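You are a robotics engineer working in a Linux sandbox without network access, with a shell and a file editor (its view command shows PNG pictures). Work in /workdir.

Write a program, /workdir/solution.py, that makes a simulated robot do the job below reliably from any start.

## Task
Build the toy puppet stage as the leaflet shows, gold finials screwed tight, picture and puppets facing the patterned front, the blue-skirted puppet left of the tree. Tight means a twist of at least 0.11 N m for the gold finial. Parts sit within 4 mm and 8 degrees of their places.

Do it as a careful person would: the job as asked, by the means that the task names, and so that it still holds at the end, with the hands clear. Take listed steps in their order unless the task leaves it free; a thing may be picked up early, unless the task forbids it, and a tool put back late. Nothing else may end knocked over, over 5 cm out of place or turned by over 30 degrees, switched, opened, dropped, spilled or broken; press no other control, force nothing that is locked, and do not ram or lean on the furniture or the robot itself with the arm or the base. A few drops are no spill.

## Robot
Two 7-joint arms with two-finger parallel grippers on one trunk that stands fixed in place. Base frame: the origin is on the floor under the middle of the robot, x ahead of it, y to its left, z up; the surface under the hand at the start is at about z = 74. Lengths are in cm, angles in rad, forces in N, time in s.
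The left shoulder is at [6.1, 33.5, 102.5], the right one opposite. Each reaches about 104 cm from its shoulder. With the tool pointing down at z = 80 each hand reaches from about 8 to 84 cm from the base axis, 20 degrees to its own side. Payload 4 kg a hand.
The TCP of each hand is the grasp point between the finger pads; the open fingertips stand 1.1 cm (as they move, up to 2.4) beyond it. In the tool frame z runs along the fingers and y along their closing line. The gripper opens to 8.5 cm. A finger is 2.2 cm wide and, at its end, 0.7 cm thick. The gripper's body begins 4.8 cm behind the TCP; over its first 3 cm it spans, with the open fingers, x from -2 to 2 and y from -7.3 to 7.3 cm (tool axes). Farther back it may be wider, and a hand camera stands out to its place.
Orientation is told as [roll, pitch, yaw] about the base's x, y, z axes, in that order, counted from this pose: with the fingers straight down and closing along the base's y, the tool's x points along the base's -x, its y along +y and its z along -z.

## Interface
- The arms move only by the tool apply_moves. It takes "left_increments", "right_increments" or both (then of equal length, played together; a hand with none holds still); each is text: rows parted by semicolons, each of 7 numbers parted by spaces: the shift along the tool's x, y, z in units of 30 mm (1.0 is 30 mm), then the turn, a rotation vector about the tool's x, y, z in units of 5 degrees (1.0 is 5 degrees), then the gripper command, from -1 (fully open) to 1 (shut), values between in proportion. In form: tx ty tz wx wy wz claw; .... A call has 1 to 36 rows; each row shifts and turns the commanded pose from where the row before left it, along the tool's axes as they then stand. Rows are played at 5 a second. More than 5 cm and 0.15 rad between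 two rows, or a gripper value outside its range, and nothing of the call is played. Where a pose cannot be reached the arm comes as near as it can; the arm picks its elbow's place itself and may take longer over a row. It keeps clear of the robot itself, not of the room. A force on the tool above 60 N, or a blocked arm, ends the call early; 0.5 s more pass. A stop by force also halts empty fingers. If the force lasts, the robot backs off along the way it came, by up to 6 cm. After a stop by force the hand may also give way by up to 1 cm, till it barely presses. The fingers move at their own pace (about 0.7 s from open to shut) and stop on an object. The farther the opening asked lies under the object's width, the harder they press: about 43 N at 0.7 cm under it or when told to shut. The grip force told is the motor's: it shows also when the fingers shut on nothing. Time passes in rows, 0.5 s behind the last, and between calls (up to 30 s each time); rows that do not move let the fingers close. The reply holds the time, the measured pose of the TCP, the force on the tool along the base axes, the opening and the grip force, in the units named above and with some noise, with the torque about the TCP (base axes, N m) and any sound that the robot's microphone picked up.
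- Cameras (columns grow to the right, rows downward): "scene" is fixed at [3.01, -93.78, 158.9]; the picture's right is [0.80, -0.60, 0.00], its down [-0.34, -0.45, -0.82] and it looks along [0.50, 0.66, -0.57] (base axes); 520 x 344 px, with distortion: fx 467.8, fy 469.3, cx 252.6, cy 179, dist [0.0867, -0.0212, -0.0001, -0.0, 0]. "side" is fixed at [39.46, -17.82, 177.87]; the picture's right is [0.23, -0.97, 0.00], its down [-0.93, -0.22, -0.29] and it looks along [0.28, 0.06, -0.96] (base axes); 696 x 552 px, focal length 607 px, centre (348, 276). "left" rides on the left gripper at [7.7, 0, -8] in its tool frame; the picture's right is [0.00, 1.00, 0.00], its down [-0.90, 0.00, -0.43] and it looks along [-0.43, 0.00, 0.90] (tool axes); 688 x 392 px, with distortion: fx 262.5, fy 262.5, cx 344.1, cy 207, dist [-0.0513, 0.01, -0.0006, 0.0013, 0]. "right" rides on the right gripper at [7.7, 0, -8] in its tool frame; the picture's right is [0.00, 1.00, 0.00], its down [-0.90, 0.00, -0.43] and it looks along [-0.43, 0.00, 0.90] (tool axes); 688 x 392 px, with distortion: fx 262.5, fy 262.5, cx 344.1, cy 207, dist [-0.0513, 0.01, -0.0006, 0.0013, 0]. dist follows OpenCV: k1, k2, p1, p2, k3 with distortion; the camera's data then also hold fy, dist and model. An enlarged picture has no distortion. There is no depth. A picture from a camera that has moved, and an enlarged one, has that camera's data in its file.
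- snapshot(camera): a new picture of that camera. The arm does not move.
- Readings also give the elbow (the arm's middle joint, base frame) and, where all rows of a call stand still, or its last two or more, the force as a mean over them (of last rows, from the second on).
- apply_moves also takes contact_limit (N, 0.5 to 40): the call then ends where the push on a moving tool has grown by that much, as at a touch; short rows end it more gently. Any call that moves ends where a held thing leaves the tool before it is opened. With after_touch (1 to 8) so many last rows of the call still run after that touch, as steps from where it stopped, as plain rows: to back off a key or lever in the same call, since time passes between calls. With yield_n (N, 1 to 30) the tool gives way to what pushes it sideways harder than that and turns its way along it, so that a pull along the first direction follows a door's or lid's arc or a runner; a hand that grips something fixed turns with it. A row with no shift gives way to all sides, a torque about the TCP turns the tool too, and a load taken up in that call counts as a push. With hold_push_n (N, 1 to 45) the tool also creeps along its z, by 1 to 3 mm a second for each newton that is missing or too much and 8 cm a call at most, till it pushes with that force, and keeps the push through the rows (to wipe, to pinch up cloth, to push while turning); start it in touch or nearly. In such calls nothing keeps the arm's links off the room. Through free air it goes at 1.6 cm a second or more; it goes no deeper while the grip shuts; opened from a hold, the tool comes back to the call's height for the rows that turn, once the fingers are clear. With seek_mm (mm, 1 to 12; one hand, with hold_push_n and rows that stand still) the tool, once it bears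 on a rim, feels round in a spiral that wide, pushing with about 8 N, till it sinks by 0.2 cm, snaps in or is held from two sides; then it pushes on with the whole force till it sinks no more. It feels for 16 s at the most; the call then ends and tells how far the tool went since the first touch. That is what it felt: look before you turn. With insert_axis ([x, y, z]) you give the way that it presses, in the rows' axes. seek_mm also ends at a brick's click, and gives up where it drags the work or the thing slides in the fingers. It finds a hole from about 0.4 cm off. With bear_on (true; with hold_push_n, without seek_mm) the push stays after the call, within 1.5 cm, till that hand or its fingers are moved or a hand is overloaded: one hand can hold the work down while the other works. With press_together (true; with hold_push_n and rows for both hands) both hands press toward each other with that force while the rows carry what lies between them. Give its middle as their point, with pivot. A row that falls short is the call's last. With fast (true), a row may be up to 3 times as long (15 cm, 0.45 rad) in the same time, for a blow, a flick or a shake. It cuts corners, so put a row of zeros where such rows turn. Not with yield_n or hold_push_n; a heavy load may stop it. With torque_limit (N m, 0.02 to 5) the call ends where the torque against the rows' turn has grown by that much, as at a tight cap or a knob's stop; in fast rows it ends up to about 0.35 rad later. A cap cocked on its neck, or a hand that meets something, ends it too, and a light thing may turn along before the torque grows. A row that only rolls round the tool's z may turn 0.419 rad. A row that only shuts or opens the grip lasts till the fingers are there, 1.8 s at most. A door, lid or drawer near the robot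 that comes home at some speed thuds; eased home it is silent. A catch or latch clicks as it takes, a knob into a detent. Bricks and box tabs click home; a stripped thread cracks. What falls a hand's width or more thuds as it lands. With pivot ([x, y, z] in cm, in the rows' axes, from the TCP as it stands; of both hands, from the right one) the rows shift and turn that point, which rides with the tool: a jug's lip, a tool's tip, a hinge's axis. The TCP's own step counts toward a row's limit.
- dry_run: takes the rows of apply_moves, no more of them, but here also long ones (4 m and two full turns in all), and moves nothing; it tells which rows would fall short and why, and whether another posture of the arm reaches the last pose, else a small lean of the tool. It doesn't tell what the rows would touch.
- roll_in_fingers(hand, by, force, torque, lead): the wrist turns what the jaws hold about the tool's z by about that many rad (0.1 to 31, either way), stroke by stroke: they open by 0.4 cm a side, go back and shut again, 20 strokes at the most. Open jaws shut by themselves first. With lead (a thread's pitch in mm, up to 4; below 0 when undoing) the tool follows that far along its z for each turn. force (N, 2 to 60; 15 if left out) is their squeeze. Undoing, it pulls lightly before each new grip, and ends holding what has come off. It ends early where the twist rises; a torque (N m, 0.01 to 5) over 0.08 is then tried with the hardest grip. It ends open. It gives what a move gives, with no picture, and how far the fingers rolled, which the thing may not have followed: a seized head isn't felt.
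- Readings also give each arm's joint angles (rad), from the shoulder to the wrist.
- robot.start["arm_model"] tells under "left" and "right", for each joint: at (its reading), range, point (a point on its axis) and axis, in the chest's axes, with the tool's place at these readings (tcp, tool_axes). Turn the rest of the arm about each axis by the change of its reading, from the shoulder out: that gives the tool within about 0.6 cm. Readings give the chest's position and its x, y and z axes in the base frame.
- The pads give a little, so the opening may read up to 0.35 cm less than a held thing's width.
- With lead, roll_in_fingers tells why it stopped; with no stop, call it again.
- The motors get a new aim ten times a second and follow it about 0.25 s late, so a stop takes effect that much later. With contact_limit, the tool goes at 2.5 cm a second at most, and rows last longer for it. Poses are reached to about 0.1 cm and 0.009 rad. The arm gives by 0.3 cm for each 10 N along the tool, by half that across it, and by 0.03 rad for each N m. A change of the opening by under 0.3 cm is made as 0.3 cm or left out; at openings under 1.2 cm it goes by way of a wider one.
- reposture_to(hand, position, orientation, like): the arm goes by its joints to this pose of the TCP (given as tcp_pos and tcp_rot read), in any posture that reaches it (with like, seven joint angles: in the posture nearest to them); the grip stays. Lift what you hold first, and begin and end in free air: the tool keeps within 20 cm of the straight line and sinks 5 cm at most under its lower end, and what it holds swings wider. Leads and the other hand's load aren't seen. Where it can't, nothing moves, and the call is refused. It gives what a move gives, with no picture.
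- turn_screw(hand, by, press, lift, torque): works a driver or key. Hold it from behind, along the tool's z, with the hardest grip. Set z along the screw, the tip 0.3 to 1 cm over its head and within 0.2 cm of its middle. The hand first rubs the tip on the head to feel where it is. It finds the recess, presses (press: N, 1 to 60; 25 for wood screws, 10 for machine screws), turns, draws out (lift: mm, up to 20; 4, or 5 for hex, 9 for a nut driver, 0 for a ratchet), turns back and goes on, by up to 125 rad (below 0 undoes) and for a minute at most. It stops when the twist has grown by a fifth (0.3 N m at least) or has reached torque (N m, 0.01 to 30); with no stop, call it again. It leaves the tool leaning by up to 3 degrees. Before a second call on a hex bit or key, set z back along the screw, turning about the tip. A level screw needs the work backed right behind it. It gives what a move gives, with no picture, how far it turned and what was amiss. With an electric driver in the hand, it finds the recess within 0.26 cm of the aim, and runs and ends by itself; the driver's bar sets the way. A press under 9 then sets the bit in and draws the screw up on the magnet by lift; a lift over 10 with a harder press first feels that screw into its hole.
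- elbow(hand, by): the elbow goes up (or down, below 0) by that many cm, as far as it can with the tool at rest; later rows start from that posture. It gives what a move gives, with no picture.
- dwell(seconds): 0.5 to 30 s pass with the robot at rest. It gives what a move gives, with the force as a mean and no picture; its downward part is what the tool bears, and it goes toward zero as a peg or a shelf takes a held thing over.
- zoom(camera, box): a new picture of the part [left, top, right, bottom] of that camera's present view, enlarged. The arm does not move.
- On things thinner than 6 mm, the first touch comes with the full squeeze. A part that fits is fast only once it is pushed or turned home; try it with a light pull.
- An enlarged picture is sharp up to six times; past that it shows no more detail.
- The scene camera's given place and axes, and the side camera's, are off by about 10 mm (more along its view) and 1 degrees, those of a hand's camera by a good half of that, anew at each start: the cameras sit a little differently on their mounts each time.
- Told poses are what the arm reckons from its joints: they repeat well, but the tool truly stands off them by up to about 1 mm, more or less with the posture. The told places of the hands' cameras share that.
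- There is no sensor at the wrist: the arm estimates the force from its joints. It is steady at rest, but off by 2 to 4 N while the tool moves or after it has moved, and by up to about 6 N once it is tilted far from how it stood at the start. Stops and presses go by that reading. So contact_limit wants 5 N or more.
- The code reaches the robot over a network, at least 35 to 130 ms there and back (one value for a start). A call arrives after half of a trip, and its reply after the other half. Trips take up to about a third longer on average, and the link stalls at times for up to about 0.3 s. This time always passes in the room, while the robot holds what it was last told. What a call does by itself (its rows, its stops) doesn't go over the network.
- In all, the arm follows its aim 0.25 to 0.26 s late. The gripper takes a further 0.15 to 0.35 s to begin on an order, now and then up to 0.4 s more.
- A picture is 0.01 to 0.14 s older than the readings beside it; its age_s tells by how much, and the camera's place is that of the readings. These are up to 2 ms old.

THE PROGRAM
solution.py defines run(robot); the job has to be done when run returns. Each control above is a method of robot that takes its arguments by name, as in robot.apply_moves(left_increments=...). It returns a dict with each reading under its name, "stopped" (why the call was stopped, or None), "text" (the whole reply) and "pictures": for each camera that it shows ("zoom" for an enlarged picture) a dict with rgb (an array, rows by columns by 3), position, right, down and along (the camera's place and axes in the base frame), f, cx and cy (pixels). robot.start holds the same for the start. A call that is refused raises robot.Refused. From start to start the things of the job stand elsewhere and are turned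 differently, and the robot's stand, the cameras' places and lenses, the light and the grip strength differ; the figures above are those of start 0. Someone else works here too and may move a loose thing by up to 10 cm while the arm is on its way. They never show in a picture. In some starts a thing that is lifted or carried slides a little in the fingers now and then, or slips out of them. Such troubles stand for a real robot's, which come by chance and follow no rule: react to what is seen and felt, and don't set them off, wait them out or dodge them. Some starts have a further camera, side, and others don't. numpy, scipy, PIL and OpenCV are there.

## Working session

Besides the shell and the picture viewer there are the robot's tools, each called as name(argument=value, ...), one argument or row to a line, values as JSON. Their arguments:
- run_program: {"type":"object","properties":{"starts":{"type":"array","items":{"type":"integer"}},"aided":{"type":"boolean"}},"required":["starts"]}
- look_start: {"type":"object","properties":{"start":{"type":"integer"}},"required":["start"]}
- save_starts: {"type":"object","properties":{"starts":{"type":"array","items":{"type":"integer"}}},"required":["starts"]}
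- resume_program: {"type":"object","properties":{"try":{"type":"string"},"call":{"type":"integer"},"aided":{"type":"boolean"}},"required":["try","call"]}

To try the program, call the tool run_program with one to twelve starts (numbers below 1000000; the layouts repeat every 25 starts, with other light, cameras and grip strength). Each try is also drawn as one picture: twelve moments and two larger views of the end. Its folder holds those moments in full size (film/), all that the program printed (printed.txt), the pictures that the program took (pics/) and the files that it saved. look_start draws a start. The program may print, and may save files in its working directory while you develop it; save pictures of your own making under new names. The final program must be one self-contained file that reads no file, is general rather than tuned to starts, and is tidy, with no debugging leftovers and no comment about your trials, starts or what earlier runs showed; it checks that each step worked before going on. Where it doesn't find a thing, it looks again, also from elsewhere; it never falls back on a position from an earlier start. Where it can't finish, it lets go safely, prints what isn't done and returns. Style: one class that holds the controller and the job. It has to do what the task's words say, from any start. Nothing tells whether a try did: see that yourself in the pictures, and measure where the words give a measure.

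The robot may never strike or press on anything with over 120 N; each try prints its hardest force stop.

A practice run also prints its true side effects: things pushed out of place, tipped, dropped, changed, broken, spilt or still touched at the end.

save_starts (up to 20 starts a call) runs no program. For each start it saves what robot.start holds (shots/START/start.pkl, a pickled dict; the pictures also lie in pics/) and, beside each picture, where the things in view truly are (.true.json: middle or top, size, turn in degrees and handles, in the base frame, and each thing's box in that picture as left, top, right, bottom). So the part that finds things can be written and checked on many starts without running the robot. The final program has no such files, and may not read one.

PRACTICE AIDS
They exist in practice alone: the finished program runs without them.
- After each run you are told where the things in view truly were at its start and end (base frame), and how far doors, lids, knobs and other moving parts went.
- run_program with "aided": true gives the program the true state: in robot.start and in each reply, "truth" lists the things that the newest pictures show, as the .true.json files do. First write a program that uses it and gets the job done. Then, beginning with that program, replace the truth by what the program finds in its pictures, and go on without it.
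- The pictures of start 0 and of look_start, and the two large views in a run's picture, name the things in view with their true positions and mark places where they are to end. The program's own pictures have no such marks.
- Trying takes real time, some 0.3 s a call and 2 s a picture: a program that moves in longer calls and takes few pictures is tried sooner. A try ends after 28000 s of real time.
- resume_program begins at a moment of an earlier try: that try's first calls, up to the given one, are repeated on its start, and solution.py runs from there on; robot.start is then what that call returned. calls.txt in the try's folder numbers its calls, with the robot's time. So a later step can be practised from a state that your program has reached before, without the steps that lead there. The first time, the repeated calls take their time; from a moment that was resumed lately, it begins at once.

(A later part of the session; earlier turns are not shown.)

run_program(
  starts=[633,628,635,636,638,639,640,641,642,643,644,648],
)

```text
start 633: the program ran to its end; ended at 1278 s after 904 calls; force stops 0; side effects: none; picture: runs/049_start633/film.png
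truly, at the start (base frame, cm): stage floor middle [67.5, -11.0, 75.2], turned -99.0 degrees; grooved stage post middle [78.5, 23.2, 84.2], turned -65.0 degrees; black trestle middle [69.4, 19.0, 77.4], turned -65.0 degrees; grooved stage post middle [82.6, 14.1, 84.2], turned 115.0 degrees; black trestle middle [73.5, 9.9, 77.4], turned -65.0 degrees; painted backdrop middle [67.2, -39.4, 81.8], turned -99.0 degrees; carved gable middle [55.0, -4.4, 76.7], turned -118.0 degrees; green banana trunk middle [47.4, -32.0, 75.4], turned -102.0 degrees; blue-skirted little puppet middle [55.5, -45.7, 79.7], turned -99.0 degrees; leaf-shaped tree middle [57.9, -28.9, 80.0], turned -99.0 degrees; red-faced little puppet middle [56.6, -37.3, 79.7], turned -99.0 degrees; gold finial middle [64.0, 31.4, 75.5], turned -87.0 degrees; gold finial middle [61.9, 25.0, 75.5], turned -109.0 degrees; post holder middle [75.5, 16.3, 75.1], turned -65.0 degrees; figure holder middle [61.3, -38.5, 75.1], turned -99.0 degrees
truly, at the end (base frame, cm): stage floor middle [67.5, -11.0, 75.2], turned -99.0 degrees; grooved stage post middle [73.7, 0.6, 84.4], turned -104.0 degrees; black trestle middle [65.3, -1.3, 77.6], turned -99.0 degrees; grooved stage post middle [69.6, -24.0, 84.4], turned 77.0 degrees; black trestle middle [62.3, -19.5, 77.6], turned -99.0 degrees; painted backdrop middle [71.7, -11.7, 83.8], turned -99.0 degrees; carved gable middle [71.6, -11.7, 94.1], turned -99.0 degrees; green banana trunk middle [63.8, -10.4, 79.7], turned -99.0 degrees; blue-skirted little puppet middle [64.8, -4.9, 84.6], turned -100.0 degrees; leaf-shaped tree middle [63.8, -10.4, 84.9], turned -99.0 degrees; red-faced little puppet middle [62.9, -15.9, 84.6], turned -100.0 degrees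; gold finial middle [73.7, 0.7, 94.4], turned 170.0 degrees; gold finial middle [69.6, -24.1, 94.4], turned 118.0 degrees; figure holder middle [61.3, -38.5, 75.1], turned -99.0 degrees
The stage is built.

start 628: the program ran to its end; ended at 1271 s after 954 calls; force stops 0; side effects: none; picture: runs/049_start628/film.png
truly, at the start (base frame, cm): stage floor middle [67.5, -11.0, 75.2], turned -99.0 degrees; grooved stage post middle [80.1, 28.9, 84.2], turned -74.0 degrees; black trestle middle [70.4, 26.1, 77.4], turned -74.0 degrees; grooved stage post middle [82.8, 19.3, 84.2], turned 106.0 degrees; black trestle middle [73.2, 16.5, 77.4], turned -74.0 degrees; painted backdrop middle [73.3, -47.1, 81.8], turned -89.0 degrees; carved gable middle [59.6, 0.3, 76.7], turned -117.0 degrees; green banana trunk middle [48.4, -30.2, 75.4], turned -100.0 degrees; blue-skirted little puppet middle [62.8, -55.2, 79.7], turned -89.0 degrees; leaf-shaped tree middle [62.5, -38.2, 80.0], turned -89.0 degrees; red-faced little puppet middle [62.6, -46.7, 79.7], turned -89.0 degrees; gold finial middle [57.1, 13.1, 75.5], turned -127.0 degrees; gold finial middle [55.3, 25.4, 75.5], turned -66.0 degrees; figure holder middle [67.4, -47.1, 75.1], turned -89.0 degrees; post holder middle [76.1, 22.6, 75.1], turned -74.0 degrees
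truly, at the end (base frame, cm): stage floor middle [67.6, -11.0, 75.2], turned -99.0 degrees; grooved stage post middle [73.8, 0.6, 84.4], turned -103.0 degrees; black trestle middle [65.3, -1.3, 77.6], turned -99.0 degrees; grooved stage post middle [69.7, -24.0, 84.4], turned 77.0 degrees; black trestle middle [62.3, -19.5, 77.6], turned -100.0 degrees; painted backdrop middle [71.7, -11.7, 83.8], turned -99.0 degrees; carved gable middle [71.7, -11.6, 94.1], turned -99.0 degrees; green banana trunk middle [63.8, -10.3, 79.7], turned -99.0 degrees; blue-skirted little puppet middle [64.7, -4.8, 84.6], turned -101.0 degrees; leaf-shaped tree middle [63.8, -10.4, 84.9], turned -99.0 degrees; red-faced little puppet middle [62.9, -15.9, 84.6], turned -100.0 degrees; gold finial middle [69.7, -24.1, 94.4], turned 45.0 degrees; gold finial middle [73.8, 0.7, 94.4], turned -97.0 degrees; figure holder middle [67.3, -47.1, 75.1], turned -89.0 degrees; post holder middle [76.1, 22.6, 75.1], turned -74.0 degrees
The stage is built.

start 635: the program ran to its end; ended at 1448 s after 1076 calls; force stops 0; side effects: none; picture: runs/049_start635/film.png
truly, at the start (base frame, cm): stage floor middle [67.5, -11.0, 75.2], turned -99.0 degrees; grooved stage post middle [83.7, 20.2, 84.2], turned -130.0 degrees; black trestle middle [76.1, 26.7, 77.4], turned -130.0 degrees; grooved stage post middle [77.3, 12.6, 84.2], turned 50.0 degrees; black trestle middle [69.7, 19.0, 77.4], turned -130.0 degrees; painted backdrop middle [70.8, -46.7, 81.8], turned -81.0 degrees; carved gable middle [55.7, -4.1, 76.7], turned -97.0 degrees; green banana trunk middle [47.4, -32.0, 75.4], turned -102.0 degrees; blue-skirted little puppet middle [61.5, -56.2,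 79.7], turned -81.0 degrees; leaf-shaped tree middle [58.8, -39.4, 80.0], turned -81.0 degrees; red-faced little puppet middle [60.1, -47.8, 79.7], turned -81.0 degrees; gold finial middle [59.7, 27.2, 75.5], turned -129.0 degrees; gold finial middle [55.4, 19.8, 75.5], turned -94.0 degrees; figure holder middle [64.9, -47.6, 75.1], turned -81.0 degrees; post holder middle [76.3, 19.9, 75.1], turned -130.0 degrees
truly, at the end (base frame, cm): stage floor middle [67.6, -11.0, 75.2], turned -99.0 degrees; grooved stage post middle [64.9, -27.6, 77.5], turned -69.0 degrees; black trestle middle [65.4, -1.3, 77.6], turned -100.0 degrees; grooved stage post middle [73.9, -51.0, 77.2], turned 111.0 degrees; black trestle middle [62.3, -19.5, 77.6], turned -99.0 degrees; painted backdrop middle [69.0, -39.6, 77.3], turned -69.0 degrees; carved gable middle [78.4, -35.9, 77.4], turned -69.0 degrees; green banana trunk middle [63.9, -10.4, 79.7], turned -99.0 degrees; blue-skirted little puppet middle [64.9, -4.8, 84.6], turned -100.0 degrees; leaf-shaped tree middle [63.9, -10.3, 84.9], turned -99.0 degrees; red-faced little puppet middle [63.0, -15.9, 84.6], turned -100.0 degrees; gold finial middle [74.2, -24.0, 77.5], turned -69.0 degrees; gold finial middle [83.3, -47.5, 77.2], turned -69.0 degrees; figure holder middle [64.9, -47.6, 75.1], turned -81.0 degrees
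truly, parts that move: desk fan vanes turns from 0 (shut) to 180 (open) degrees: 0 at the start, 0 to 0 on the way, 0 at the end; desk fan speed dial turns from 0 (shut) to 120 (open) degrees: 0 at the start, 0 to 0 on the way, 0 at the end
the right hand has no clear way
the right post does not sit in its place
the right post does not sit in its place
the right post does not sit in its place
the right post does not sit in its place
the right post does not sit in its place
Not done: right post

start 636: the program ran to its end; ended at 304 s after 242 calls; force stops 0; side effects: none; picture: runs/049_start636/film.png
truly, at the start (base frame, cm): stage floor middle [67.5, -11.0, 75.2], turned -99.0 degrees; grooved stage post middle [85.2, 23.4, 84.2], turned -109.0 degrees; black trestle middle [75.8, 26.7, 77.4], turned -109.0 degrees; grooved stage post middle [81.9, 13.9, 84.2], turned 71.0 degrees; black trestle middle [72.5, 17.2, 77.4], turned -109.0 degrees; painted backdrop middle [73.6, -44.9, 81.8], turned -83.0 degrees; carved gable middle [54.2, 0.1, 76.7], turned -97.0 degrees; green banana trunk middle [47.1, -31.3, 75.4], turned -101.0 degrees; blue-skirted little puppet middle [64.1, -54.2, 79.7], turned -83.0 degrees; leaf-shaped tree middle [61.8, -37.4, 80.0], turned -83.0 degrees; red-faced little puppet middle [62.9, -45.8, 79.7], turned -83.0 degrees; gold finial middle [68.0, 29.8, 75.5], turned -135.0 degrees; gold finial middle [63.6, 13.5, 75.5], turned -77.0 degrees; figure holder middle [67.7, -45.7, 75.1], turned -83.0 degrees
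truly, at the end (base frame, cm): stage floor middle [67.5, -11.0, 75.2], turned -99.0 degrees; grooved stage post middle [73.7, 0.7, 84.4], turned -99.0 degrees; black trestle middle [75.8, 26.7, 77.4], turned -109.0 degrees; grooved stage post middle [69.6, -24.0, 84.4], turned 81.0 degrees; black trestle middle [72.5, 17.2, 77.4], turned -109.0 degrees; painted backdrop middle [65.8, -45.0, 81.8], turned -85.0 degrees; carved gable middle [54.2, 0.1, 76.7], turned -97.0 degrees; green banana trunk middle [47.1, -31.3, 75.4], turned -101.0 degrees; blue-skirted little puppet middle [63.7, -54.3, 79.8], turned -83.0 degrees; leaf-shaped tree middle [61.4, -37.4, 80.1], turned -82.0 degrees; red-faced little puppet middle [62.7, -45.8, 79.8], turned -83.0 degrees; gold finial middle [68.0, 29.8, 75.5], turned -135.0 degrees; gold finial middle [63.6, 13.5, 75.5], turned -77.0 degrees; figure holder middle [67.7, -45.7, 75.1], turned -83.0 degrees
the backdrop slipped out of the fingers
no grip suits the backdrop
no grip suits the backdrop
no grip suits the backdrop
no grip suits the backdrop
Not done: backdrop, gable, right finial, left finial, right trestle, left trestle, trunk, tree, blue puppet, red puppet

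start 638: the program ran to its end; ended at 1387 s after 1004 calls; force stops 0; side effects: none; picture: runs/049_start638/film.png
truly, at the start (base frame, cm): stage floor middle [67.5, -11.0, 75.2], turned -99.0 degrees; grooved stage post middle [80.9, 26.6, 84.2], turned -81.0 degrees; black trestle middle [71.1, 25.0, 77.4], turned -81.0 degrees; grooved stage post middle [82.5, 16.7, 84.2], turned 99.0 degrees; black trestle middle [72.6, 15.1, 77.4], turned -81.0 degrees; painted backdrop middle [69.0, -42.9, 81.8], turned -90.0 degrees; carved gable middle [54.9, 4.2, 76.7], turned -84.0 degrees; green banana trunk middle [46.4, -31.8, 75.4], turned -100.0 degrees; blue-skirted little puppet middle [58.4, -50.9, 79.7], turned -90.0 degrees; leaf-shaped tree middle [58.3, -33.9, 80.0], turned -90.0 degrees; red-faced little puppet middle [58.3, -42.4, 79.7], turned -90.0 degrees; gold finial middle [61.9, 30.3, 75.5], turned -70.0 degrees; gold finial middle [53.9, 24.4, 75.5], turned -95.0 degrees; figure holder middle [63.1, -42.9, 75.1], turned -90.0 degrees
truly, at the end (base frame, cm): stage floor middle [67.6, -10.9, 75.2], turned -99.0 degrees; grooved stage post middle [73.8, 0.7, 84.4], turned -103.0 degrees; black trestle middle [65.4, -1.2, 77.6], turned -99.0 degrees; grooved stage post middle [69.7, -23.9, 84.4], turned 77.0 degrees; black trestle middle [62.4, -19.4, 77.6], turned -99.0 degrees; painted backdrop middle [71.8, -11.6, 83.8], turned -99.0 degrees; carved gable middle [71.8, -11.6, 94.1], turned -99.0 degrees; green banana trunk middle [63.9, -10.3, 79.7], turned -99.0 degrees; blue-skirted little puppet middle [65.0, -4.8, 84.6], turned -100.0 degrees; leaf-shaped tree middle [64.0, -10.3, 84.9], turned -99.0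 degrees; red-faced little puppet middle [63.0, -15.8, 84.6], turned -100.0 degrees; gold finial middle [73.8, 0.8, 94.4], turned -98.0 degrees; gold finial middle [69.7, -24.0, 94.4], turned 137.0 degrees; figure holder middle [63.1, -42.9, 75.1], turned -90.0 degrees; post holder middle [76.3, 20.8, 75.1], turned -81.0 degrees
The stage is built.

start 639: the program ran to its end; ended at 1293 s after 899 calls; force stops 0; side effects: none; picture: runs/049_start639/film.png
truly, at the start (base frame, cm): stage floor middle [67.5, -11.0, 75.2], turned -99.0 degrees; grooved stage post middle [86.0, 20.3, 84.2], turned -110.0 degrees; black trestle middle [76.6, 23.7, 77.4], turned -110.0 degrees; grooved stage post middle [82.6, 10.9, 84.2], turned 70.0 degrees; black trestle middle [73.2, 14.3, 77.4], turned -110.0 degrees; painted backdrop middle [70.0, -47.1, 81.8], turned -121.0 degrees; carved gable middle [54.8, -4.2, 76.7], turned -89.0 degrees; green banana trunk middle [48.4, -32.1, 75.4], turned -96.0 degrees; blue-skirted little puppet middle [56.8, -48.5, 79.7], turned -121.0 degrees; leaf-shaped tree middle [65.4, -33.9, 80.0], turned -121.0 degrees; red-faced little puppet middle [61.0, -41.2, 79.7], turned -121.0 degrees; gold finial middle [64.8, 24.2, 75.5], turned -106.0 degrees; gold finial middle [53.0, 15.1, 75.5], turned -81.0 degrees; figure holder middle [64.9, -44.1, 75.1], turned -121.0 degrees
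truly, at the end (base frame, cm): stage floor middle [67.5, -11.0, 75.2], turned -99.0 degrees; grooved stage post middle [73.7, 0.6, 84.5], turned -103.0 degrees; black trestle middle [65.3, -1.3, 77.6], turned -99.0 degrees; grooved stage post middle [69.7, -24.0, 84.4], turned 77.0 degrees; black trestle middle [62.3, -19.5, 77.6], turned -99.0 degrees; painted backdrop middle [71.7, -11.7, 83.8], turned -99.0 degrees; carved gable middle [71.7, -11.7, 94.1], turned -99.0 degrees; green banana trunk middle [63.8, -10.3, 79.7], turned -99.0 degrees; blue-skirted little puppet middle [64.7, -4.8, 84.6], turned -100.0 degrees; leaf-shaped tree middle [63.8, -10.3, 84.9], turned -100.0 degrees; red-faced little puppet middle [62.8, -15.8, 84.6], turned -100.0 degrees; gold finial middle [73.7, 0.7, 94.4], turned -176.0 degrees; gold finial middle [69.7, -24.1, 94.4], turned 110.0 degrees; figure holder middle [64.9, -44.1, 75.1], turned -121.0 degrees
The stage is built.

start 640: the program ran to its end; ended at 1309 s after 913 calls; force stops 0; side effects: none; picture: runs/049_start640/film.png
truly, at the start (base frame, cm): stage floor middle [67.5, -11.0, 75.2], turned -99.0 degrees; grooved stage post middle [79.9, 22.0, 84.2], turned -73.0 degrees; black trestle middle [70.3, 19.2, 77.4], turned -73.0 degrees; grooved stage post middle [82.8, 12.4, 84.2], turned 107.0 degrees; black trestle middle [73.2, 9.6, 77.4], turned -73.0 degrees; painted backdrop middle [68.1, -47.3, 81.8], turned -104.0 degrees; carved gable middle [53.9, -4.3, 76.7], turned -76.0 degrees; green banana trunk middle [47.3, -30.2, 75.4], turned -92.0 degrees; blue-skirted little puppet middle [55.9, -52.6, 79.7], turned -104.0 degrees; leaf-shaped tree middle [59.8, -36.0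, 80.0], turned -104.0 degrees; red-faced little puppet middle [57.8, -44.3, 79.7], turned -104.0 degrees; gold finial middle [56.6, 29.3, 75.5], turned -125.0 degrees; gold finial middle [58.4, 11.8, 75.5], turned -75.0 degrees; post holder middle [76.1, 15.7, 75.1], turned -73.0 degrees; figure holder middle [62.3, -45.9, 75.1], turned -104.0 degrees
truly, at the end (base frame, cm): stage floor middle [67.6, -11.0, 75.2], turned -99.0 degrees; grooved stage post middle [73.7, 0.7, 84.4], turned -103.0 degrees; black trestle middle [65.3, -1.3, 77.6], turned -99.0 degrees; grooved stage post middle [69.7, -24.0, 84.4], turned 78.0 degrees; black trestle middle [62.4, -19.5, 77.6], turned -99.0 degrees; painted backdrop middle [71.7, -11.7, 83.8], turned -99.0 degrees; carved gable middle [71.7, -11.6, 94.1], turned -99.0 degrees; green banana trunk middle [63.9, -10.3, 79.7], turned -99.0 degrees; blue-skirted little puppet middle [64.9, -4.8, 84.6], turned -100.0 degrees; leaf-shaped tree middle [63.9, -10.3, 84.9], turned -99.0 degrees; red-faced little puppet middle [63.0, -15.8, 84.6], turned -101.0 degrees; gold finial middle [73.7, 0.8, 94.4], turned -109.0 degrees; gold finial middle [69.7, -24.1, 94.4], turned 52.0 degrees; figure holder middle [62.3, -45.9, 75.1], turned -103.0 degrees
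The stage is built.

start 641: the program ran to its end; ended at 1278 s after 952 calls; force stops 0; side effects: none; picture: runs/049_start641/film.png
truly, at the start (base frame, cm): stage floor middle [67.8, -10.8, 75.2], turned -99.0 degrees; grooved stage post middle [79.7, 26.4, 84.2], turned -71.0 degrees; black trestle middle [70.3, 23.1, 77.4], turned -71.0 degrees; grooved stage post middle [83.0, 17.0, 84.2], turned 109.0 degrees; black trestle middle [73.6, 13.6, 77.4], turned -71.0 degrees; painted backdrop middle [66.6, -47.1, 81.8], turned -104.0 degrees; carved gable middle [59.1, -1.0, 76.7], turned -102.0 degrees; green banana trunk middle [47.0, -28.8, 75.4], turned -99.0 degrees; blue-skirted little puppet middle [54.4, -52.4, 79.7], turned -104.0 degrees; leaf-shaped tree middle [58.4, -35.9, 80.0], turned -104.0 degrees; red-faced little puppet middle [56.3, -44.1, 79.7], turned -104.0 degrees; gold finial middle [59.7, 32.9, 75.5], turned -75.0 degrees; gold finial middle [54.9, 16.7, 75.5], turned -123.0 degrees; figure holder middle [60.9, -45.7, 75.1], turned -104.0 degrees
truly, at the end (base frame, cm): stage floor middle [67.8, -10.9, 75.2], turned -99.0 degrees; grooved stage post middle [73.9, 0.8, 84.5], turned -103.0 degrees; black trestle middle [65.5, -1.1, 77.6], turned -99.0 degrees; grooved stage post middle [70.0, -23.8, 84.4], turned 78.0 degrees; black trestle middle [62.7, -19.4, 77.6], turned -99.0 degrees; painted backdrop middle [71.9, -11.5, 83.8], turned -99.0 degrees; carved gable middle [71.9, -11.5, 94.1], turned -99.0 degrees; green banana trunk middle [64.1, -10.2, 79.7], turned -99.0 degrees; blue-skirted little puppet middle [65.1, -4.6, 84.6], turned -100.0 degrees; leaf-shaped tree middle [64.2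, -10.1, 84.9], turned -99.0 degrees; red-faced little puppet middle [63.3, -15.7, 84.6], turned -100.0 degrees; gold finial middle [73.9, 0.9, 94.4], turned -132.0 degrees; gold finial middle [70.0, -23.9, 94.4], turned 27.0 degrees; figure holder middle [60.8, -45.7, 75.1], turned -103.0 degrees
The stage is built.

start 642: the program ran to its end; ended at 1340 s after 1028 calls; force stops 0; side effects: none; picture: runs/049_start642/film.png
truly, at the start (base frame, cm): stage floor middle [67.5, -11.0, 75.2], turned -99.0 degrees; grooved stage post middle [78.2, 22.6, 84.2], turned -66.0 degrees; black trestle middle [69.0, 18.5, 77.4], turned -66.0 degrees; grooved stage post middle [82.3, 13.5, 84.2], turned 114.0 degrees; black trestle middle [73.1, 9.4, 77.4], turned -66.0 degrees; painted backdrop middle [72.4, -48.1, 81.8], turned -90.0 degrees; carved gable middle [55.2, -4.1, 76.7], turned -114.0 degrees; green banana trunk middle [47.6, -32.6, 75.4], turned -106.0 degrees; blue-skirted little puppet middle [61.8, -56.2, 79.7], turned -90.0 degrees; leaf-shaped tree middle [61.6, -39.1, 80.0], turned -90.0 degrees; red-faced little puppet middle [61.7, -47.7, 79.7], turned -90.0 degrees; gold finial middle [65.1, 29.9, 75.5], turned -72.0 degrees; gold finial middle [54.7, 24.7, 75.5], turned -126.0 degrees; figure holder middle [66.4, -48.1, 75.1], turned -90.0 degrees
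truly, at the end (base frame, cm): stage floor middle [67.6, -11.0, 75.2], turned -99.0 degrees; grooved stage post middle [73.7, 0.6, 84.5], turned -103.0 degrees; black trestle middle [65.3, -1.3, 77.6], turned -99.0 degrees; grooved stage post middle [69.7, -24.0, 84.4], turned 77.0 degrees; black trestle middle [62.3, -19.5, 77.6], turned -99.0 degrees; painted backdrop middle [71.7, -11.7, 83.8], turned -99.0 degrees; carved gable middle [71.7, -11.6, 94.1], turned -99.0 degrees; green banana trunk middle [63.9, -10.4, 79.7], turned -99.0 degrees; blue-skirted little puppet middle [64.9, -4.8, 84.6], turned -100.0 degrees; leaf-shaped tree middle [63.9, -10.4, 84.9], turned -100.0 degrees; red-faced little puppet middle [63.0, -15.9, 84.6], turned -102.0 degrees; gold finial middle [73.8, 0.7, 94.4], turned -67.0 degrees; gold finial middle [69.7, -24.1, 94.4], turned 180.0 degrees; figure holder middle [66.4, -48.1, 75.1], turned -90.0 degrees
the gable would not go home
The stage is built.

start 643: the program ran to its end; ended at 1353 s after 936 calls; force stops 0; side effects: none; picture: runs/049_start643/film.png
truly, at the start (base frame, cm): stage floor middle [67.5, -11.0, 75.2], turned -99.0 degrees; grooved stage post middle [75.4, 18.1, 84.2], turned -126.0 degrees; black trestle middle [67.3, 23.9, 77.4], turned -126.0 degrees; grooved stage post middle [69.6, 10.0, 84.2], turned 54.0 degrees; black trestle middle [61.5, 15.8, 77.4], turned -126.0 degrees; painted backdrop middle [70.9, -45.5, 81.8], turned -100.0 degrees; carved gable middle [56.3, -5.0, 76.7], turned -106.0 degrees; green banana trunk middle [47.1, -31.0, 75.4], turned -105.0 degrees; blue-skirted little puppet middle [59.1, -51.7, 79.7], turned -100.0 degrees; leaf-shaped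 tree middle [61.9, -34.9, 80.0], turned -100.0 degrees; red-faced little puppet middle [60.4, -43.3, 79.7], turned -100.0 degrees; gold finial middle [65.5, 33.0, 75.5], turned -107.0 degrees; gold finial middle [53.8, 11.9, 75.5], turned -132.0 degrees; figure holder middle [65.0, -44.5, 75.1], turned -100.0 degrees; post holder middle [68.1, 17.2, 75.1], turned -126.0 degrees
truly, at the end (base frame, cm): stage floor middle [67.6, -11.0, 75.2], turned -99.0 degrees; grooved stage post middle [73.8, 0.6, 84.4], turned -104.0 degrees; black trestle middle [65.4, -1.3, 77.6], turned -99.0 degrees; grooved stage post middle [69.7, -24.0, 84.4], turned 77.0 degrees; black trestle middle [62.4, -19.5, 77.6], turned -99.0 degrees; painted backdrop middle [71.7, -11.7, 83.8], turned -99.0 degrees; carved gable middle [71.7, -11.7, 94.1], turned -99.0 degrees; green banana trunk middle [63.9, -10.3, 79.7], turned -99.0 degrees; blue-skirted little puppet middle [64.9, -4.8, 84.6], turned -100.0 degrees; leaf-shaped tree middle [64.0, -10.3, 84.9], turned -99.0 degrees; red-faced little puppet middle [63.0, -15.8, 84.6], turned -101.0 degrees; gold finial middle [73.8, 0.7, 94.4], turned -155.0 degrees; gold finial middle [69.7, -24.1, 94.4], turned -14.0 degrees; figure holder middle [65.0, -44.5, 75.1], turned -100.0 degrees; post holder middle [68.1, 17.3, 75.1], turned -126.0 degrees
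the left finial is not where it was
The stage is built.

start 644: the program ran to its end; ended at 1330 s after 917 calls; force stops 0; side effects: none; picture: runs/049_start644/film.png
truly, at the start (base frame, cm): stage floor middle [67.5, -11.0, 75.2], turned -99.0 degrees; grooved stage post middle [85.3, 18.7, 84.2], turned -128.0 degrees; black trestle middle [77.5, 24.9, 77.4], turned -128.0 degrees; grooved stage post middle [79.1, 10.8, 84.2], turned 52.0 degrees; black trestle middle [71.3, 17.0, 77.4], turned -128.0 degrees; painted backdrop middle [68.2, -43.7, 81.8], turned -95.0 degrees; carved gable middle [57.1, 0.3, 76.7], turned -111.0 degrees; green banana trunk middle [47.3, -30.9, 75.4], turned -106.0 degrees; blue-skirted little puppet middle [56.9, -50.7, 79.7], turned -95.0 degrees; leaf-shaped tree middle [58.3, -33.8, 80.0], turned -95.0 degrees; red-faced little puppet middle [57.5, -42.2, 79.7], turned -95.0 degrees; gold finial middle [64.3, 29.0, 75.5], turned -73.0 degrees; gold finial middle [56.4, 23.2, 75.5], turned -91.0 degrees; figure holder middle [62.2, -43.1, 75.1], turned -95.0 degrees
truly, at the end (base frame, cm): stage floor middle [67.6, -10.9, 75.2], turned -99.0 degrees; grooved stage post middle [73.8, 0.8, 84.4], turned -103.0 degrees; black trestle middle [65.4, -1.2, 77.6], turned -99.0 degrees; grooved stage post middle [69.7, -24.0, 84.4], turned 78.0 degrees; black trestle middle [62.4, -19.4, 77.6], turned -99.0 degrees; painted backdrop middle [71.8, -11.6, 83.8], turned -99.0 degrees; carved gable middle [71.7, -11.6, 94.1], turned -99.0 degrees; green banana trunk middle [63.9, -10.3, 79.7], turned -99.0 degrees; blue-skirted little puppet middle [64.8, -4.8, 84.6], turned -99.0 degrees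; leaf-shaped tree middle [63.9, -10.3, 84.9], turned -99.0 degrees; red-faced little puppet middle [63.0, -15.8, 84.6], turned -100.0 degrees; gold finial middle [73.8, 0.9, 94.4], turned -121.0 degrees; gold finial middle [69.7, -24.1, 94.4], turned -115.0 degrees; figure holder middle [62.2, -43.2, 75.1], turned -95.0 degrees
The stage is built.

start 648: the program ran to its end; ended at 1197 s after 892 calls; force stops 0; side effects: none; picture: runs/049_start648/film.png
truly, at the start (base frame, cm): stage floor middle [67.5, -11.0, 75.2], turned -99.0 degrees; grooved stage post middle [88.3, 23.7, 84.2], turned -110.0 degrees; black trestle middle [78.9, 27.1, 77.4], turned -110.0 degrees; grooved stage post middle [84.9, 14.3, 84.2], turned 70.0 degrees; black trestle middle [75.5, 17.7, 77.4], turned -110.0 degrees; painted backdrop middle [68.3, -46.3, 81.8], turned -97.0 degrees; carved gable middle [58.9, 0.5, 76.7], turned -95.0 degrees; green banana trunk middle [48.3, -31.7, 75.4], turned -112.0 degrees; blue-skirted little puppet middle [56.8, -52.9, 79.7], turned -97.0 degrees; leaf-shaped tree middle [58.8, -36.0, 80.0], turned -97.0 degrees; red-faced little puppet middle [57.7, -44.5, 79.7], turned -97.0 degrees; gold finial middle [60.1, 32.0, 75.5], turned -135.0 degrees; gold finial middle [55.2, 22.3, 75.5], turned -66.0 degrees; figure holder middle [62.4, -45.6, 75.1], turned -97.0 degrees; post holder middle [81.4, 20.9, 75.1], turned -110.0 degrees
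truly, at the end (base frame, cm): stage floor middle [67.6, -11.1, 75.2], turned -99.0 degrees; grooved stage post middle [73.7, 0.5, 84.5], turned -103.0 degrees; black trestle middle [65.3, -1.4, 77.6], turned -99.0 degrees; grooved stage post middle [69.7, -24.0, 84.5], turned 77.0 degrees; black trestle middle [62.3, -19.6, 77.6], turned -99.0 degrees; painted backdrop middle [71.7, -11.7, 83.8], turned -99.0 degrees; carved gable middle [71.7, -11.7, 94.1], turned -99.0 degrees; green banana trunk middle [63.9, -10.5, 79.7], turned -99.0 degrees; blue-skirted little puppet middle [64.9, -5.0, 84.6], turned -101.0 degrees; leaf-shaped tree middle [63.9, -10.5, 84.9], turned -99.0 degrees; red-faced little puppet middle [62.9, -16.0, 84.6], turned -101.0 degrees; gold finial middle [73.7, 0.6, 94.4], turned -176.0 degrees; gold finial middle [69.6, -24.1, 94.4], turned -107.0 degrees; figure holder middle [62.4, -45.6, 75.1], turned -97.0 degrees
truly, parts that move: desk fan speed dial turns from 0 (shut) to 120 (open) degrees: 0 at the start, 0 to 0 on the way, 0 at the end
The stage is built.
```

View /workdir/runs/049_start635/film.png

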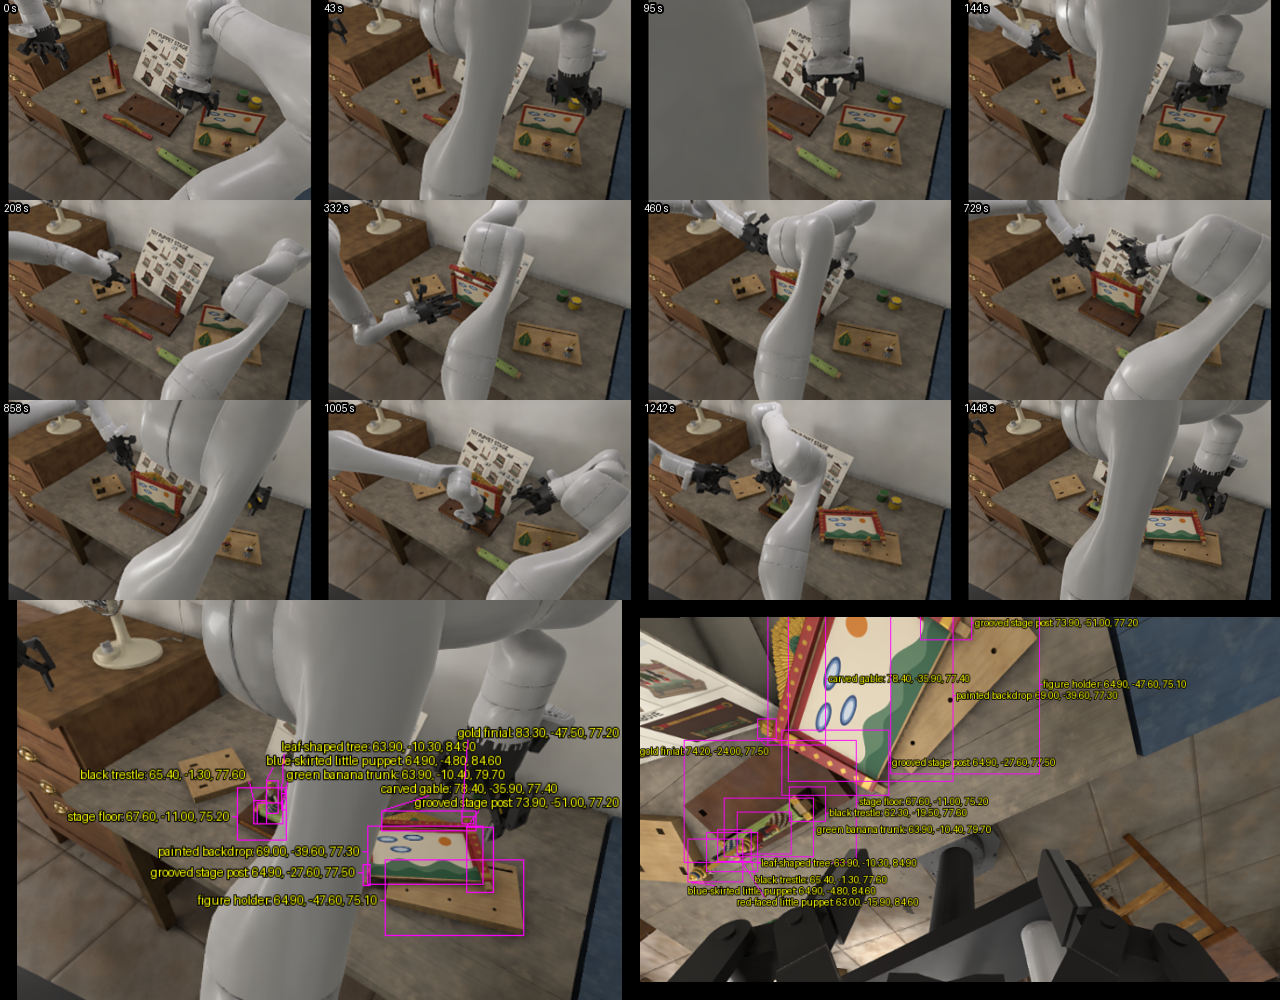

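```bash
cd /workdir/runs/049_start635; ls; ls film; head -c 600 calls.txt; echo; wc -l calls.txt; cat /workdir/work/m2.txt | grep -v " 12  $"
```

```text
calls.txt
film
film.png
pics
printed.txt
solution.py
00_0s.png
01_43s.png
02_95s.png
03_144s.png
04_208s.png
05_332s.png
06_460s.png
07_729s.png
08_858s.png
09_1005s.png
10_1242s.png
11_1448s.png
1 1.8 s apply_moves
2 3.4 s elbow
3 5.5 s apply_moves
4 5.5 s zoom
5 5.6 s zoom
6 8.7 s zoom
7 8.8 s zoom
8 8.9 s zoom
9 9.0 s zoom
10 11.3 s apply_moves
11 11.4 s zoom
12 13.0 s elbow
13 18.2 s apply_moves
14 18.3 s zoom
15 20.1 s elbow
16 23.1 s apply_moves
17 23.1 s zoom
18 26.9 s apply_moves
19 29.2 s apply_moves
20 29.3 s zoom
21 31.1 s elbow
22 36.5 s apply_moves
23 36.5 s zoom
24 40.2 s apply_moves
25 42.9 s reposture_to
26 45.5 s reposture_to
27 48.1 s reposture_to
28 50.8 s reposture_to
29 53.4 s reposture_to
30 56.8 s apply_moves
31 56.8 s zoom
32 59.8 s apply_moves
33 67.3 s apply_m
1076 calls.txt
   TROUBLE no grip suits the backdrop pick<install<persist
   TROUBLE no grip suits the backdrop pick<install<persist
   TROUBLE no grip suits the backdrop pick<install<persist
   TROUBLE no grip suits the backdrop pick<install<persist
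   TROUBLE no grip suits the backdrop pick<install<persist
1063 sim 156 s, calls 60 pics 54 cpu 44 strain 2.6 elbows 4 reps 0 2  
   TROUBLE no grip suits the backdrop pick<install<persist
   TROUBLE no grip suits the backdrop pick<install<persist
   TROUBLE no grip suits the backdrop pick<install<persist
   TROUBLE no grip suits the backdrop pick<install<persist
   TROUBLE no grip suits the backdrop pick<install<persist
1066 sim 159 s, calls 60 pics 54 cpu 44 strain 3.8 elbows 5 reps 0 2  
   NOTE trunk False False 0.45
```

```bash
cd /workdir/runs/049_start635; ls pics | wc -l; ls pics | tail -5; awk '$2>1000 && $2<1260' calls.txt | awk '{printf "%s:%s:%s ", $1,$2,substr($4,1,4)} END{print ""}' | fold -w 200; cat ../../work/mont.py
```

```text
1026
992_zoom.png
996_zoom.json
996_zoom.png
997_zoom.json
997_zoom.png
672:1000.6:appl 673:1000.7:zoom 674:1000.8:zoom 675:1000.8:zoom 676:1005.3:appl 677:1005.3:zoom 678:1005.4:zoom 679:1007.2:appl 680:1008.1:appl 681:1010.3:appl 682:1010.4:zoom 683:1010.4:zoom 684:1010
.5:zoom 685:1012.3:appl 686:1014.1:appl 687:1014.1:zoom 688:1014.2:zoom 689:1016.0:appl 690:1018.8:appl 691:1018.8:zoom 692:1018.9:zoom 693:1026.9:appl 694:1028.8:appl 695:1028.9:zoom 696:1028.9:zoom 
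697:1030.8:appl 698:1030.8:zoom 699:1030.9:zoom 700:1031.9:appl 701:1034.5:appl 702:1035.4:appl 703:1036.7:appl 704:1038.7:appl 705:1046.6:appl 706:1049.3:appl 707:1049.4:zoom 708:1052.8:appl 709:1052
.9:zoom 710:1053.2:zoom 711:1057.7:appl 712:1057.7:zoom 713:1057.8:zoom 714:1059.7:appl 715:1062.0:appl 716:1062.9:appl 717:1063.0:zoom 718:1063.1:zoom 719:1063.1:zoom 720:1066.8:appl 721:1066.9:zoom 
722:1066.9:zoom 723:1068.8:appl 724:1069.8:appl 725:1070.7:appl 726:1072.9:appl 727:1072.9:zoom 728:1073.0:zoom 729:1073.1:zoom 730:1074.9:appl 731:1076.7:appl 732:1076.7:zoom 733:1076.8:zoom 734:1076
.9:zoom 735:1079.0:appl 736:1081.5:appl 737:1081.6:zoom 738:1081.7:zoom 739:1081.7:zoom 740:1087.9:appl 741:1088.0:zoom 742:1089.9:appl 743:1089.9:zoom 744:1091.0:appl 745:1093.4:appl 746:1094.3:appl 
747:1095.7:appl 748:1097.0:appl 749:1098.7:elbo 750:1102.5:appl 751:1106.1:appl 752:1106.1:zoom 753:1110.7:appl 754:1110.7:zoom 755:1110.8:zoom 756:1110.9:zoom 757:1114.4:appl 758:1114.5:zoom 759:1114
.5:zoom 760:1114.6:zoom 761:1117.2:appl 762:1119.4:appl 763:1120.3:appl 764:1120.4:zoom 765:1120.5:zoom 766:1120.5:zoom 767:1120.6:zoom 768:1123.4:appl 769:1123.4:zoom 770:1123.5:zoom 771:1123.6:zoom 
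772:1126.0:appl 773:1126.1:zoom 774:1126.2:zoom 775:1128.6:appl 776:1129.6:appl 777:1130.5:appl 778:1132.7:appl 779:1132.7:zoom 780:1132.8:zoom 781:1132.9:zoom 782:1134.3:appl 783:1134.4:zoom 784:1134
.5:zoom 785:1134.5:zoom 786:1136.4:elbo 787:1139.4:appl 788:1139.5:zoom 789:1139.6:zoom 790:1147.0:appl 791:1147.0:zoom 792:1147.1:zoom 793:1150.6:appl 794:1150.6:zoom 795:1150.7:zoom 796:1150.8:zoom 
797:1152.4:appl 798:1153.6:appl 799:1155.3:appl 800:1155.4:zoom 801:1155.4:zoom 802:1155.5:zoom 803:1157.2:appl 804:1159.9:appl 805:1160.0:zoom 806:1160.0:zoom 807:1160.1:zoom 808:1160.2:zoom 809:1164
.4:appl 810:1164.5:zoom 811:1164.5:zoom 812:1166.5:appl 813:1166.5:zoom 814:1166.6:zoom 815:1167.7:appl 816:1171.2:appl 817:1172.2:appl 818:1173.5:appl 819:1175.5:appl 820:1179.7:appl 821:1179.7:zoom 
822:1179.8:zoom 823:1179.9:zoom 824:1179.9:zoom 825:1181.5:appl 826:1183.7:appl 827:1184.7:appl 828:1184.8:zoom 829:1184.8:zoom 830:1184.9:zoom 831:1184.9:zoom 832:1186.5:appl 833:1187.5:appl 834:1188
.5:appl 835:1189.4:appl 836:1191.6:appl 837:1191.6:zoom 838:1191.7:zoom 839:1191.8:zoom 840:1191.8:zoom 841:1193.2:appl 842:1194.6:appl 843:1196.3:appl 844:1196.4:zoom 845:1196.4:zoom 846:1198.0:appl 
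847:1201.3:appl 848:1201.3:zoom 849:1201.5:zoom 850:1209.0:appl 851:1209.0:zoom 852:1209.1:zoom 853:1210.9:appl 854:1211.0:zoom 855:1211.0:zoom 856:1212.1:appl 857:1214.6:appl 858:1215.6:appl 859:1217
.4:appl 860:1219.4:appl 861:1227.3:appl 862:1231.2:appl 863:1231.2:zoom 864:1231.3:zoom 865:1231.4:zoom 866:1237.8:appl 867:1237.9:zoom 868:1238.0:zoom 869:1239.9:appl 870:1242.1:appl 871:1243.0:appl 
872:1243.1:zoom 873:1243.2:zoom 874:1243.2:zoom 875:1247.1:appl 876:1247.2:zoom 877:1247.2:zoom 878:1249.5:appl 879:1250.4:appl 880:1251.4:appl 881:1252.3:appl 882:1254.5:appl 883:1254.5:zoom 884:1254
.6:zoom 885:1254.7:zoom 886:1256.6:appl 887:1258.3:appl 888:1258.4:zoom 889:1258.4:zoom 890:1258.5:zoom 
import sys,cv2,numpy as np
# mont.py out cols [-r] [-s scale] files
a=sys.argv[1:]; out=a.pop(0); cols=int(a.pop(0)); rot=False; sc=1
while a[0] in('-r','-s'):
    if a[0]=='-r': rot=True; a.pop(0)
    else: a.pop(0); sc=float(a.pop(0))
ims=[]
for f in a:
    im=cv2.imread(f)
    if rot: im=im[::-1,::-1].copy()
    if sc!=1: im=cv2.resize(im,None,fx=sc,fy=sc,interpolation=cv2.INTER_AREA if sc<1 else cv2.INTER_CUBIC)
    cv2.putText(im,f.split('/')[-1][:-4],(4,14),0,0.5,(255,255,0),1); ims.append(im)
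H=max(i.shape[0] for i in ims); W=max(i.shape[1] for i in ims)
R=-(-len(ims)//cols); m=np.zeros((R*H,cols*W,3),np.uint8)
for k,i in enumerate(ims): m[k//cols*H:k//cols*H+i.shape[0],k%cols*W:k%cols*W+i.shape[1]]=i
cv2.imwrite(out,m)
```

```bash
cd /workdir/runs/049_start635/pics; python ../../../work/mont.py ../../../work/m.png 5 -s 0.4 $(for n in 691 695 698 707 709 712 717 721 727 732 737 741 743 752 754 757 764 769 773 779 783 788 791 794 800; do ls ${n}_zoom.png; done)
```

```text
ls: cannot access '695_zoom.png': No such file or directory
ls: cannot access '698_zoom.png': No such file or directory
ls: cannot access '709_zoom.png': No such file or directory
ls: cannot access '712_zoom.png': No such file or directory
ls: cannot access '743_zoom.png': No such file or directory
ls: cannot access '754_zoom.png': No such file or directory
ls: cannot access '757_zoom.png': No such file or directory
ls: cannot access '769_zoom.png': No such file or directory
ls: cannot access '779_zoom.png': No such file or directory
ls: cannot access '791_zoom.png': No such file or directory
ls: cannot access '800_zoom.png': No such file or directory
```

View /workdir/work/m.png

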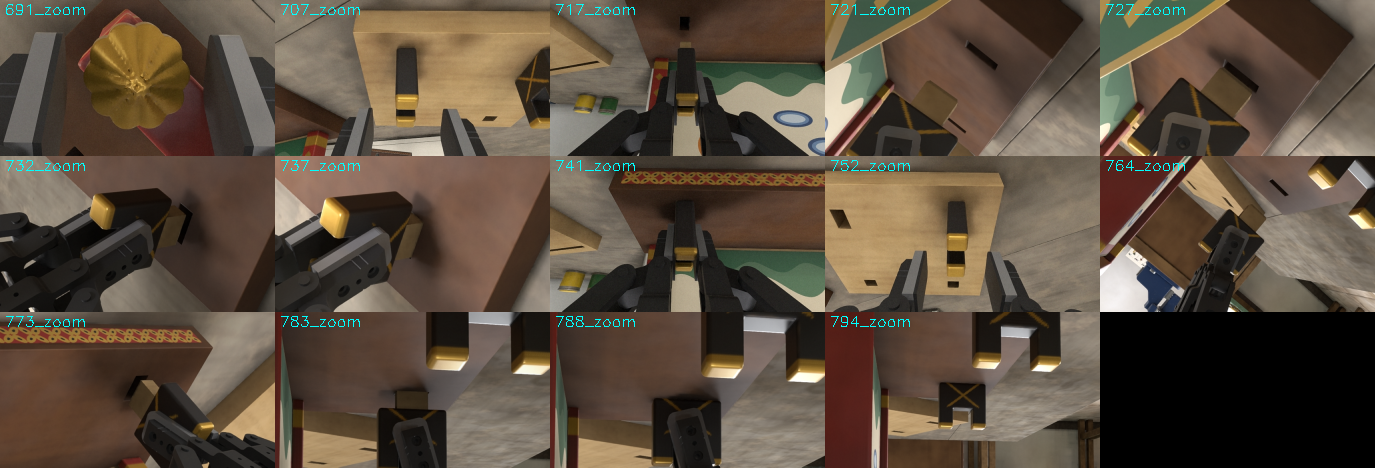

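```bash
cd /workdir/work; cat > picmap.py <<'E'
import sys,glob,os,subprocess
# picmap.py RUN t0 t1 [every] : montage of the program's pictures between two times
run=sys.argv[1]; t0,t1=map(float,sys.argv[2:4]); every=int(sys.argv[4]) if len(sys.argv)>4 else 1
d='/workdir/runs/'+run
calls=[l.split() for l in open(d+'/calls.txt')]
z=[c for c in calls if c[3]=='zoom']
P=sorted(glob.glob(d+'/pics/*_zoom.png'),key=lambda f:int(os.path.basename(f).split('_')[0]))
print(len(z),len(P))
sel=[(c,p) for c,p in zip(z,P) if t0<=float(c[1])<=t1][::every]
print(' '.join('%s:%s=%s'%(c[0],c[1],os.path.basename(p).split('_')[0]) for c,p in sel))
subprocess.run(['python','/workdir/work/mont.py','/workdir/work/m.png',sys.argv[5] if len(sys.argv)>5 else '5','-s',sys.argv[6] if len(sys.argv)>6 else '0.4']+[p for c,p in sel])
E
python picmap.py 049_start635 1018 1245 3
```

```text
509 509
691:1018.8=745 696:1028.9=750 707:1049.4=761 712:1057.7=766 718:1063.1=773 722:1066.9=777 729:1073.1=784 734:1076.9=789 739:1081.7=794 752:1106.1=807 756:1110.9=811 760:1114.6=815 766:1120.5=822 770:1123.5=826 774:1126.2=830 781:1132.9=837 785:1134.5=841 791:1147.0=847 795:1150.7=851 801:1155.4=857 806:1160.0=862 810:1164.5=866 814:1166.6=870 823:1179.9=880 829:1184.8=886 837:1191.6=894 840:1191.8=897 848:1201.3=905 852:1209.1=909 863:1231.2=920 867:1237.9=924 873:1243.2=931
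```

View /workdir/work/m.png

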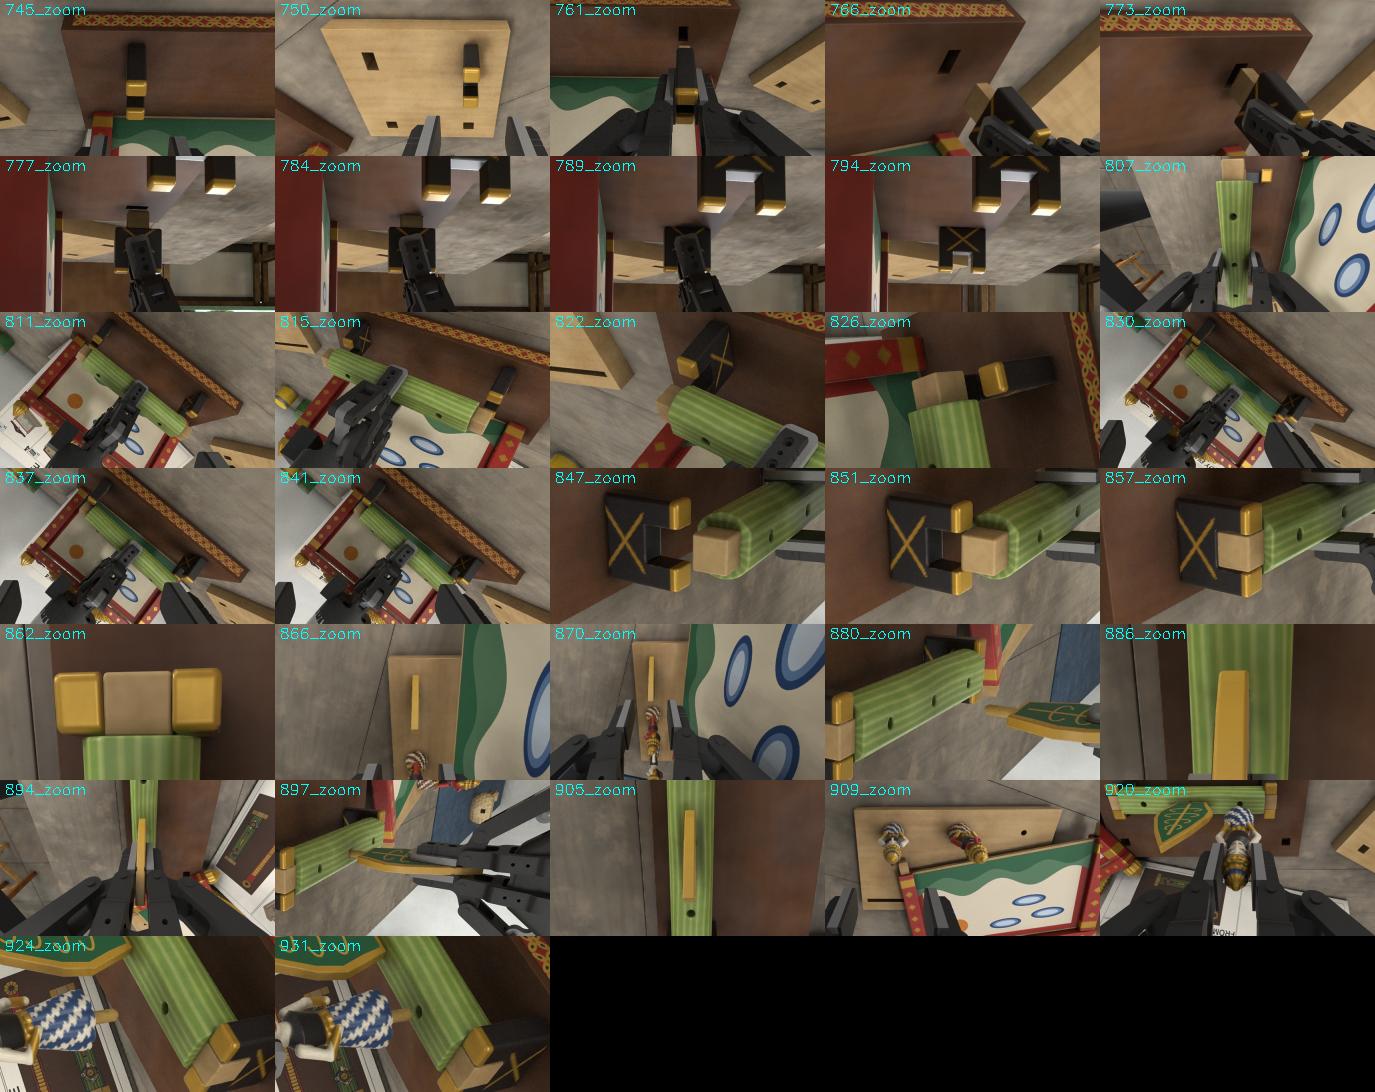

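```bash
cd /workdir/work; python picmap.py 049_start635 1134.4 1180 1 5 0.4; sed -n '785,815p' ../runs/049_start635/calls.txt | grep -v zoom
```

```text
509 509
783:1134.4=839 784:1134.5=840 785:1134.5=841 788:1139.5=844 789:1139.6=845 791:1147.0=847 792:1147.1=848 794:1150.6=850 795:1150.7=851 796:1150.8=852 800:1155.4=856 801:1155.4=857 802:1155.5=858 805:1160.0=861 806:1160.0=862 807:1160.1=863 808:1160.2=864 810:1164.5=866 811:1164.5=867 813:1166.5=869 814:1166.6=870 821:1179.7=878 822:1179.8=879 823:1179.9=880 824:1179.9=881
786 1136.4 s elbow
787 1139.4 s apply_moves
790 1147.0 s apply_moves
793 1150.6 s apply_moves
797 1152.4 s apply_moves
798 1153.6 s apply_moves
799 1155.3 s apply_moves
803 1157.2 s apply_moves
804 1159.9 s apply_moves
809 1164.4 s apply_moves
812 1166.5 s apply_moves
815 1167.7 s apply_moves
```

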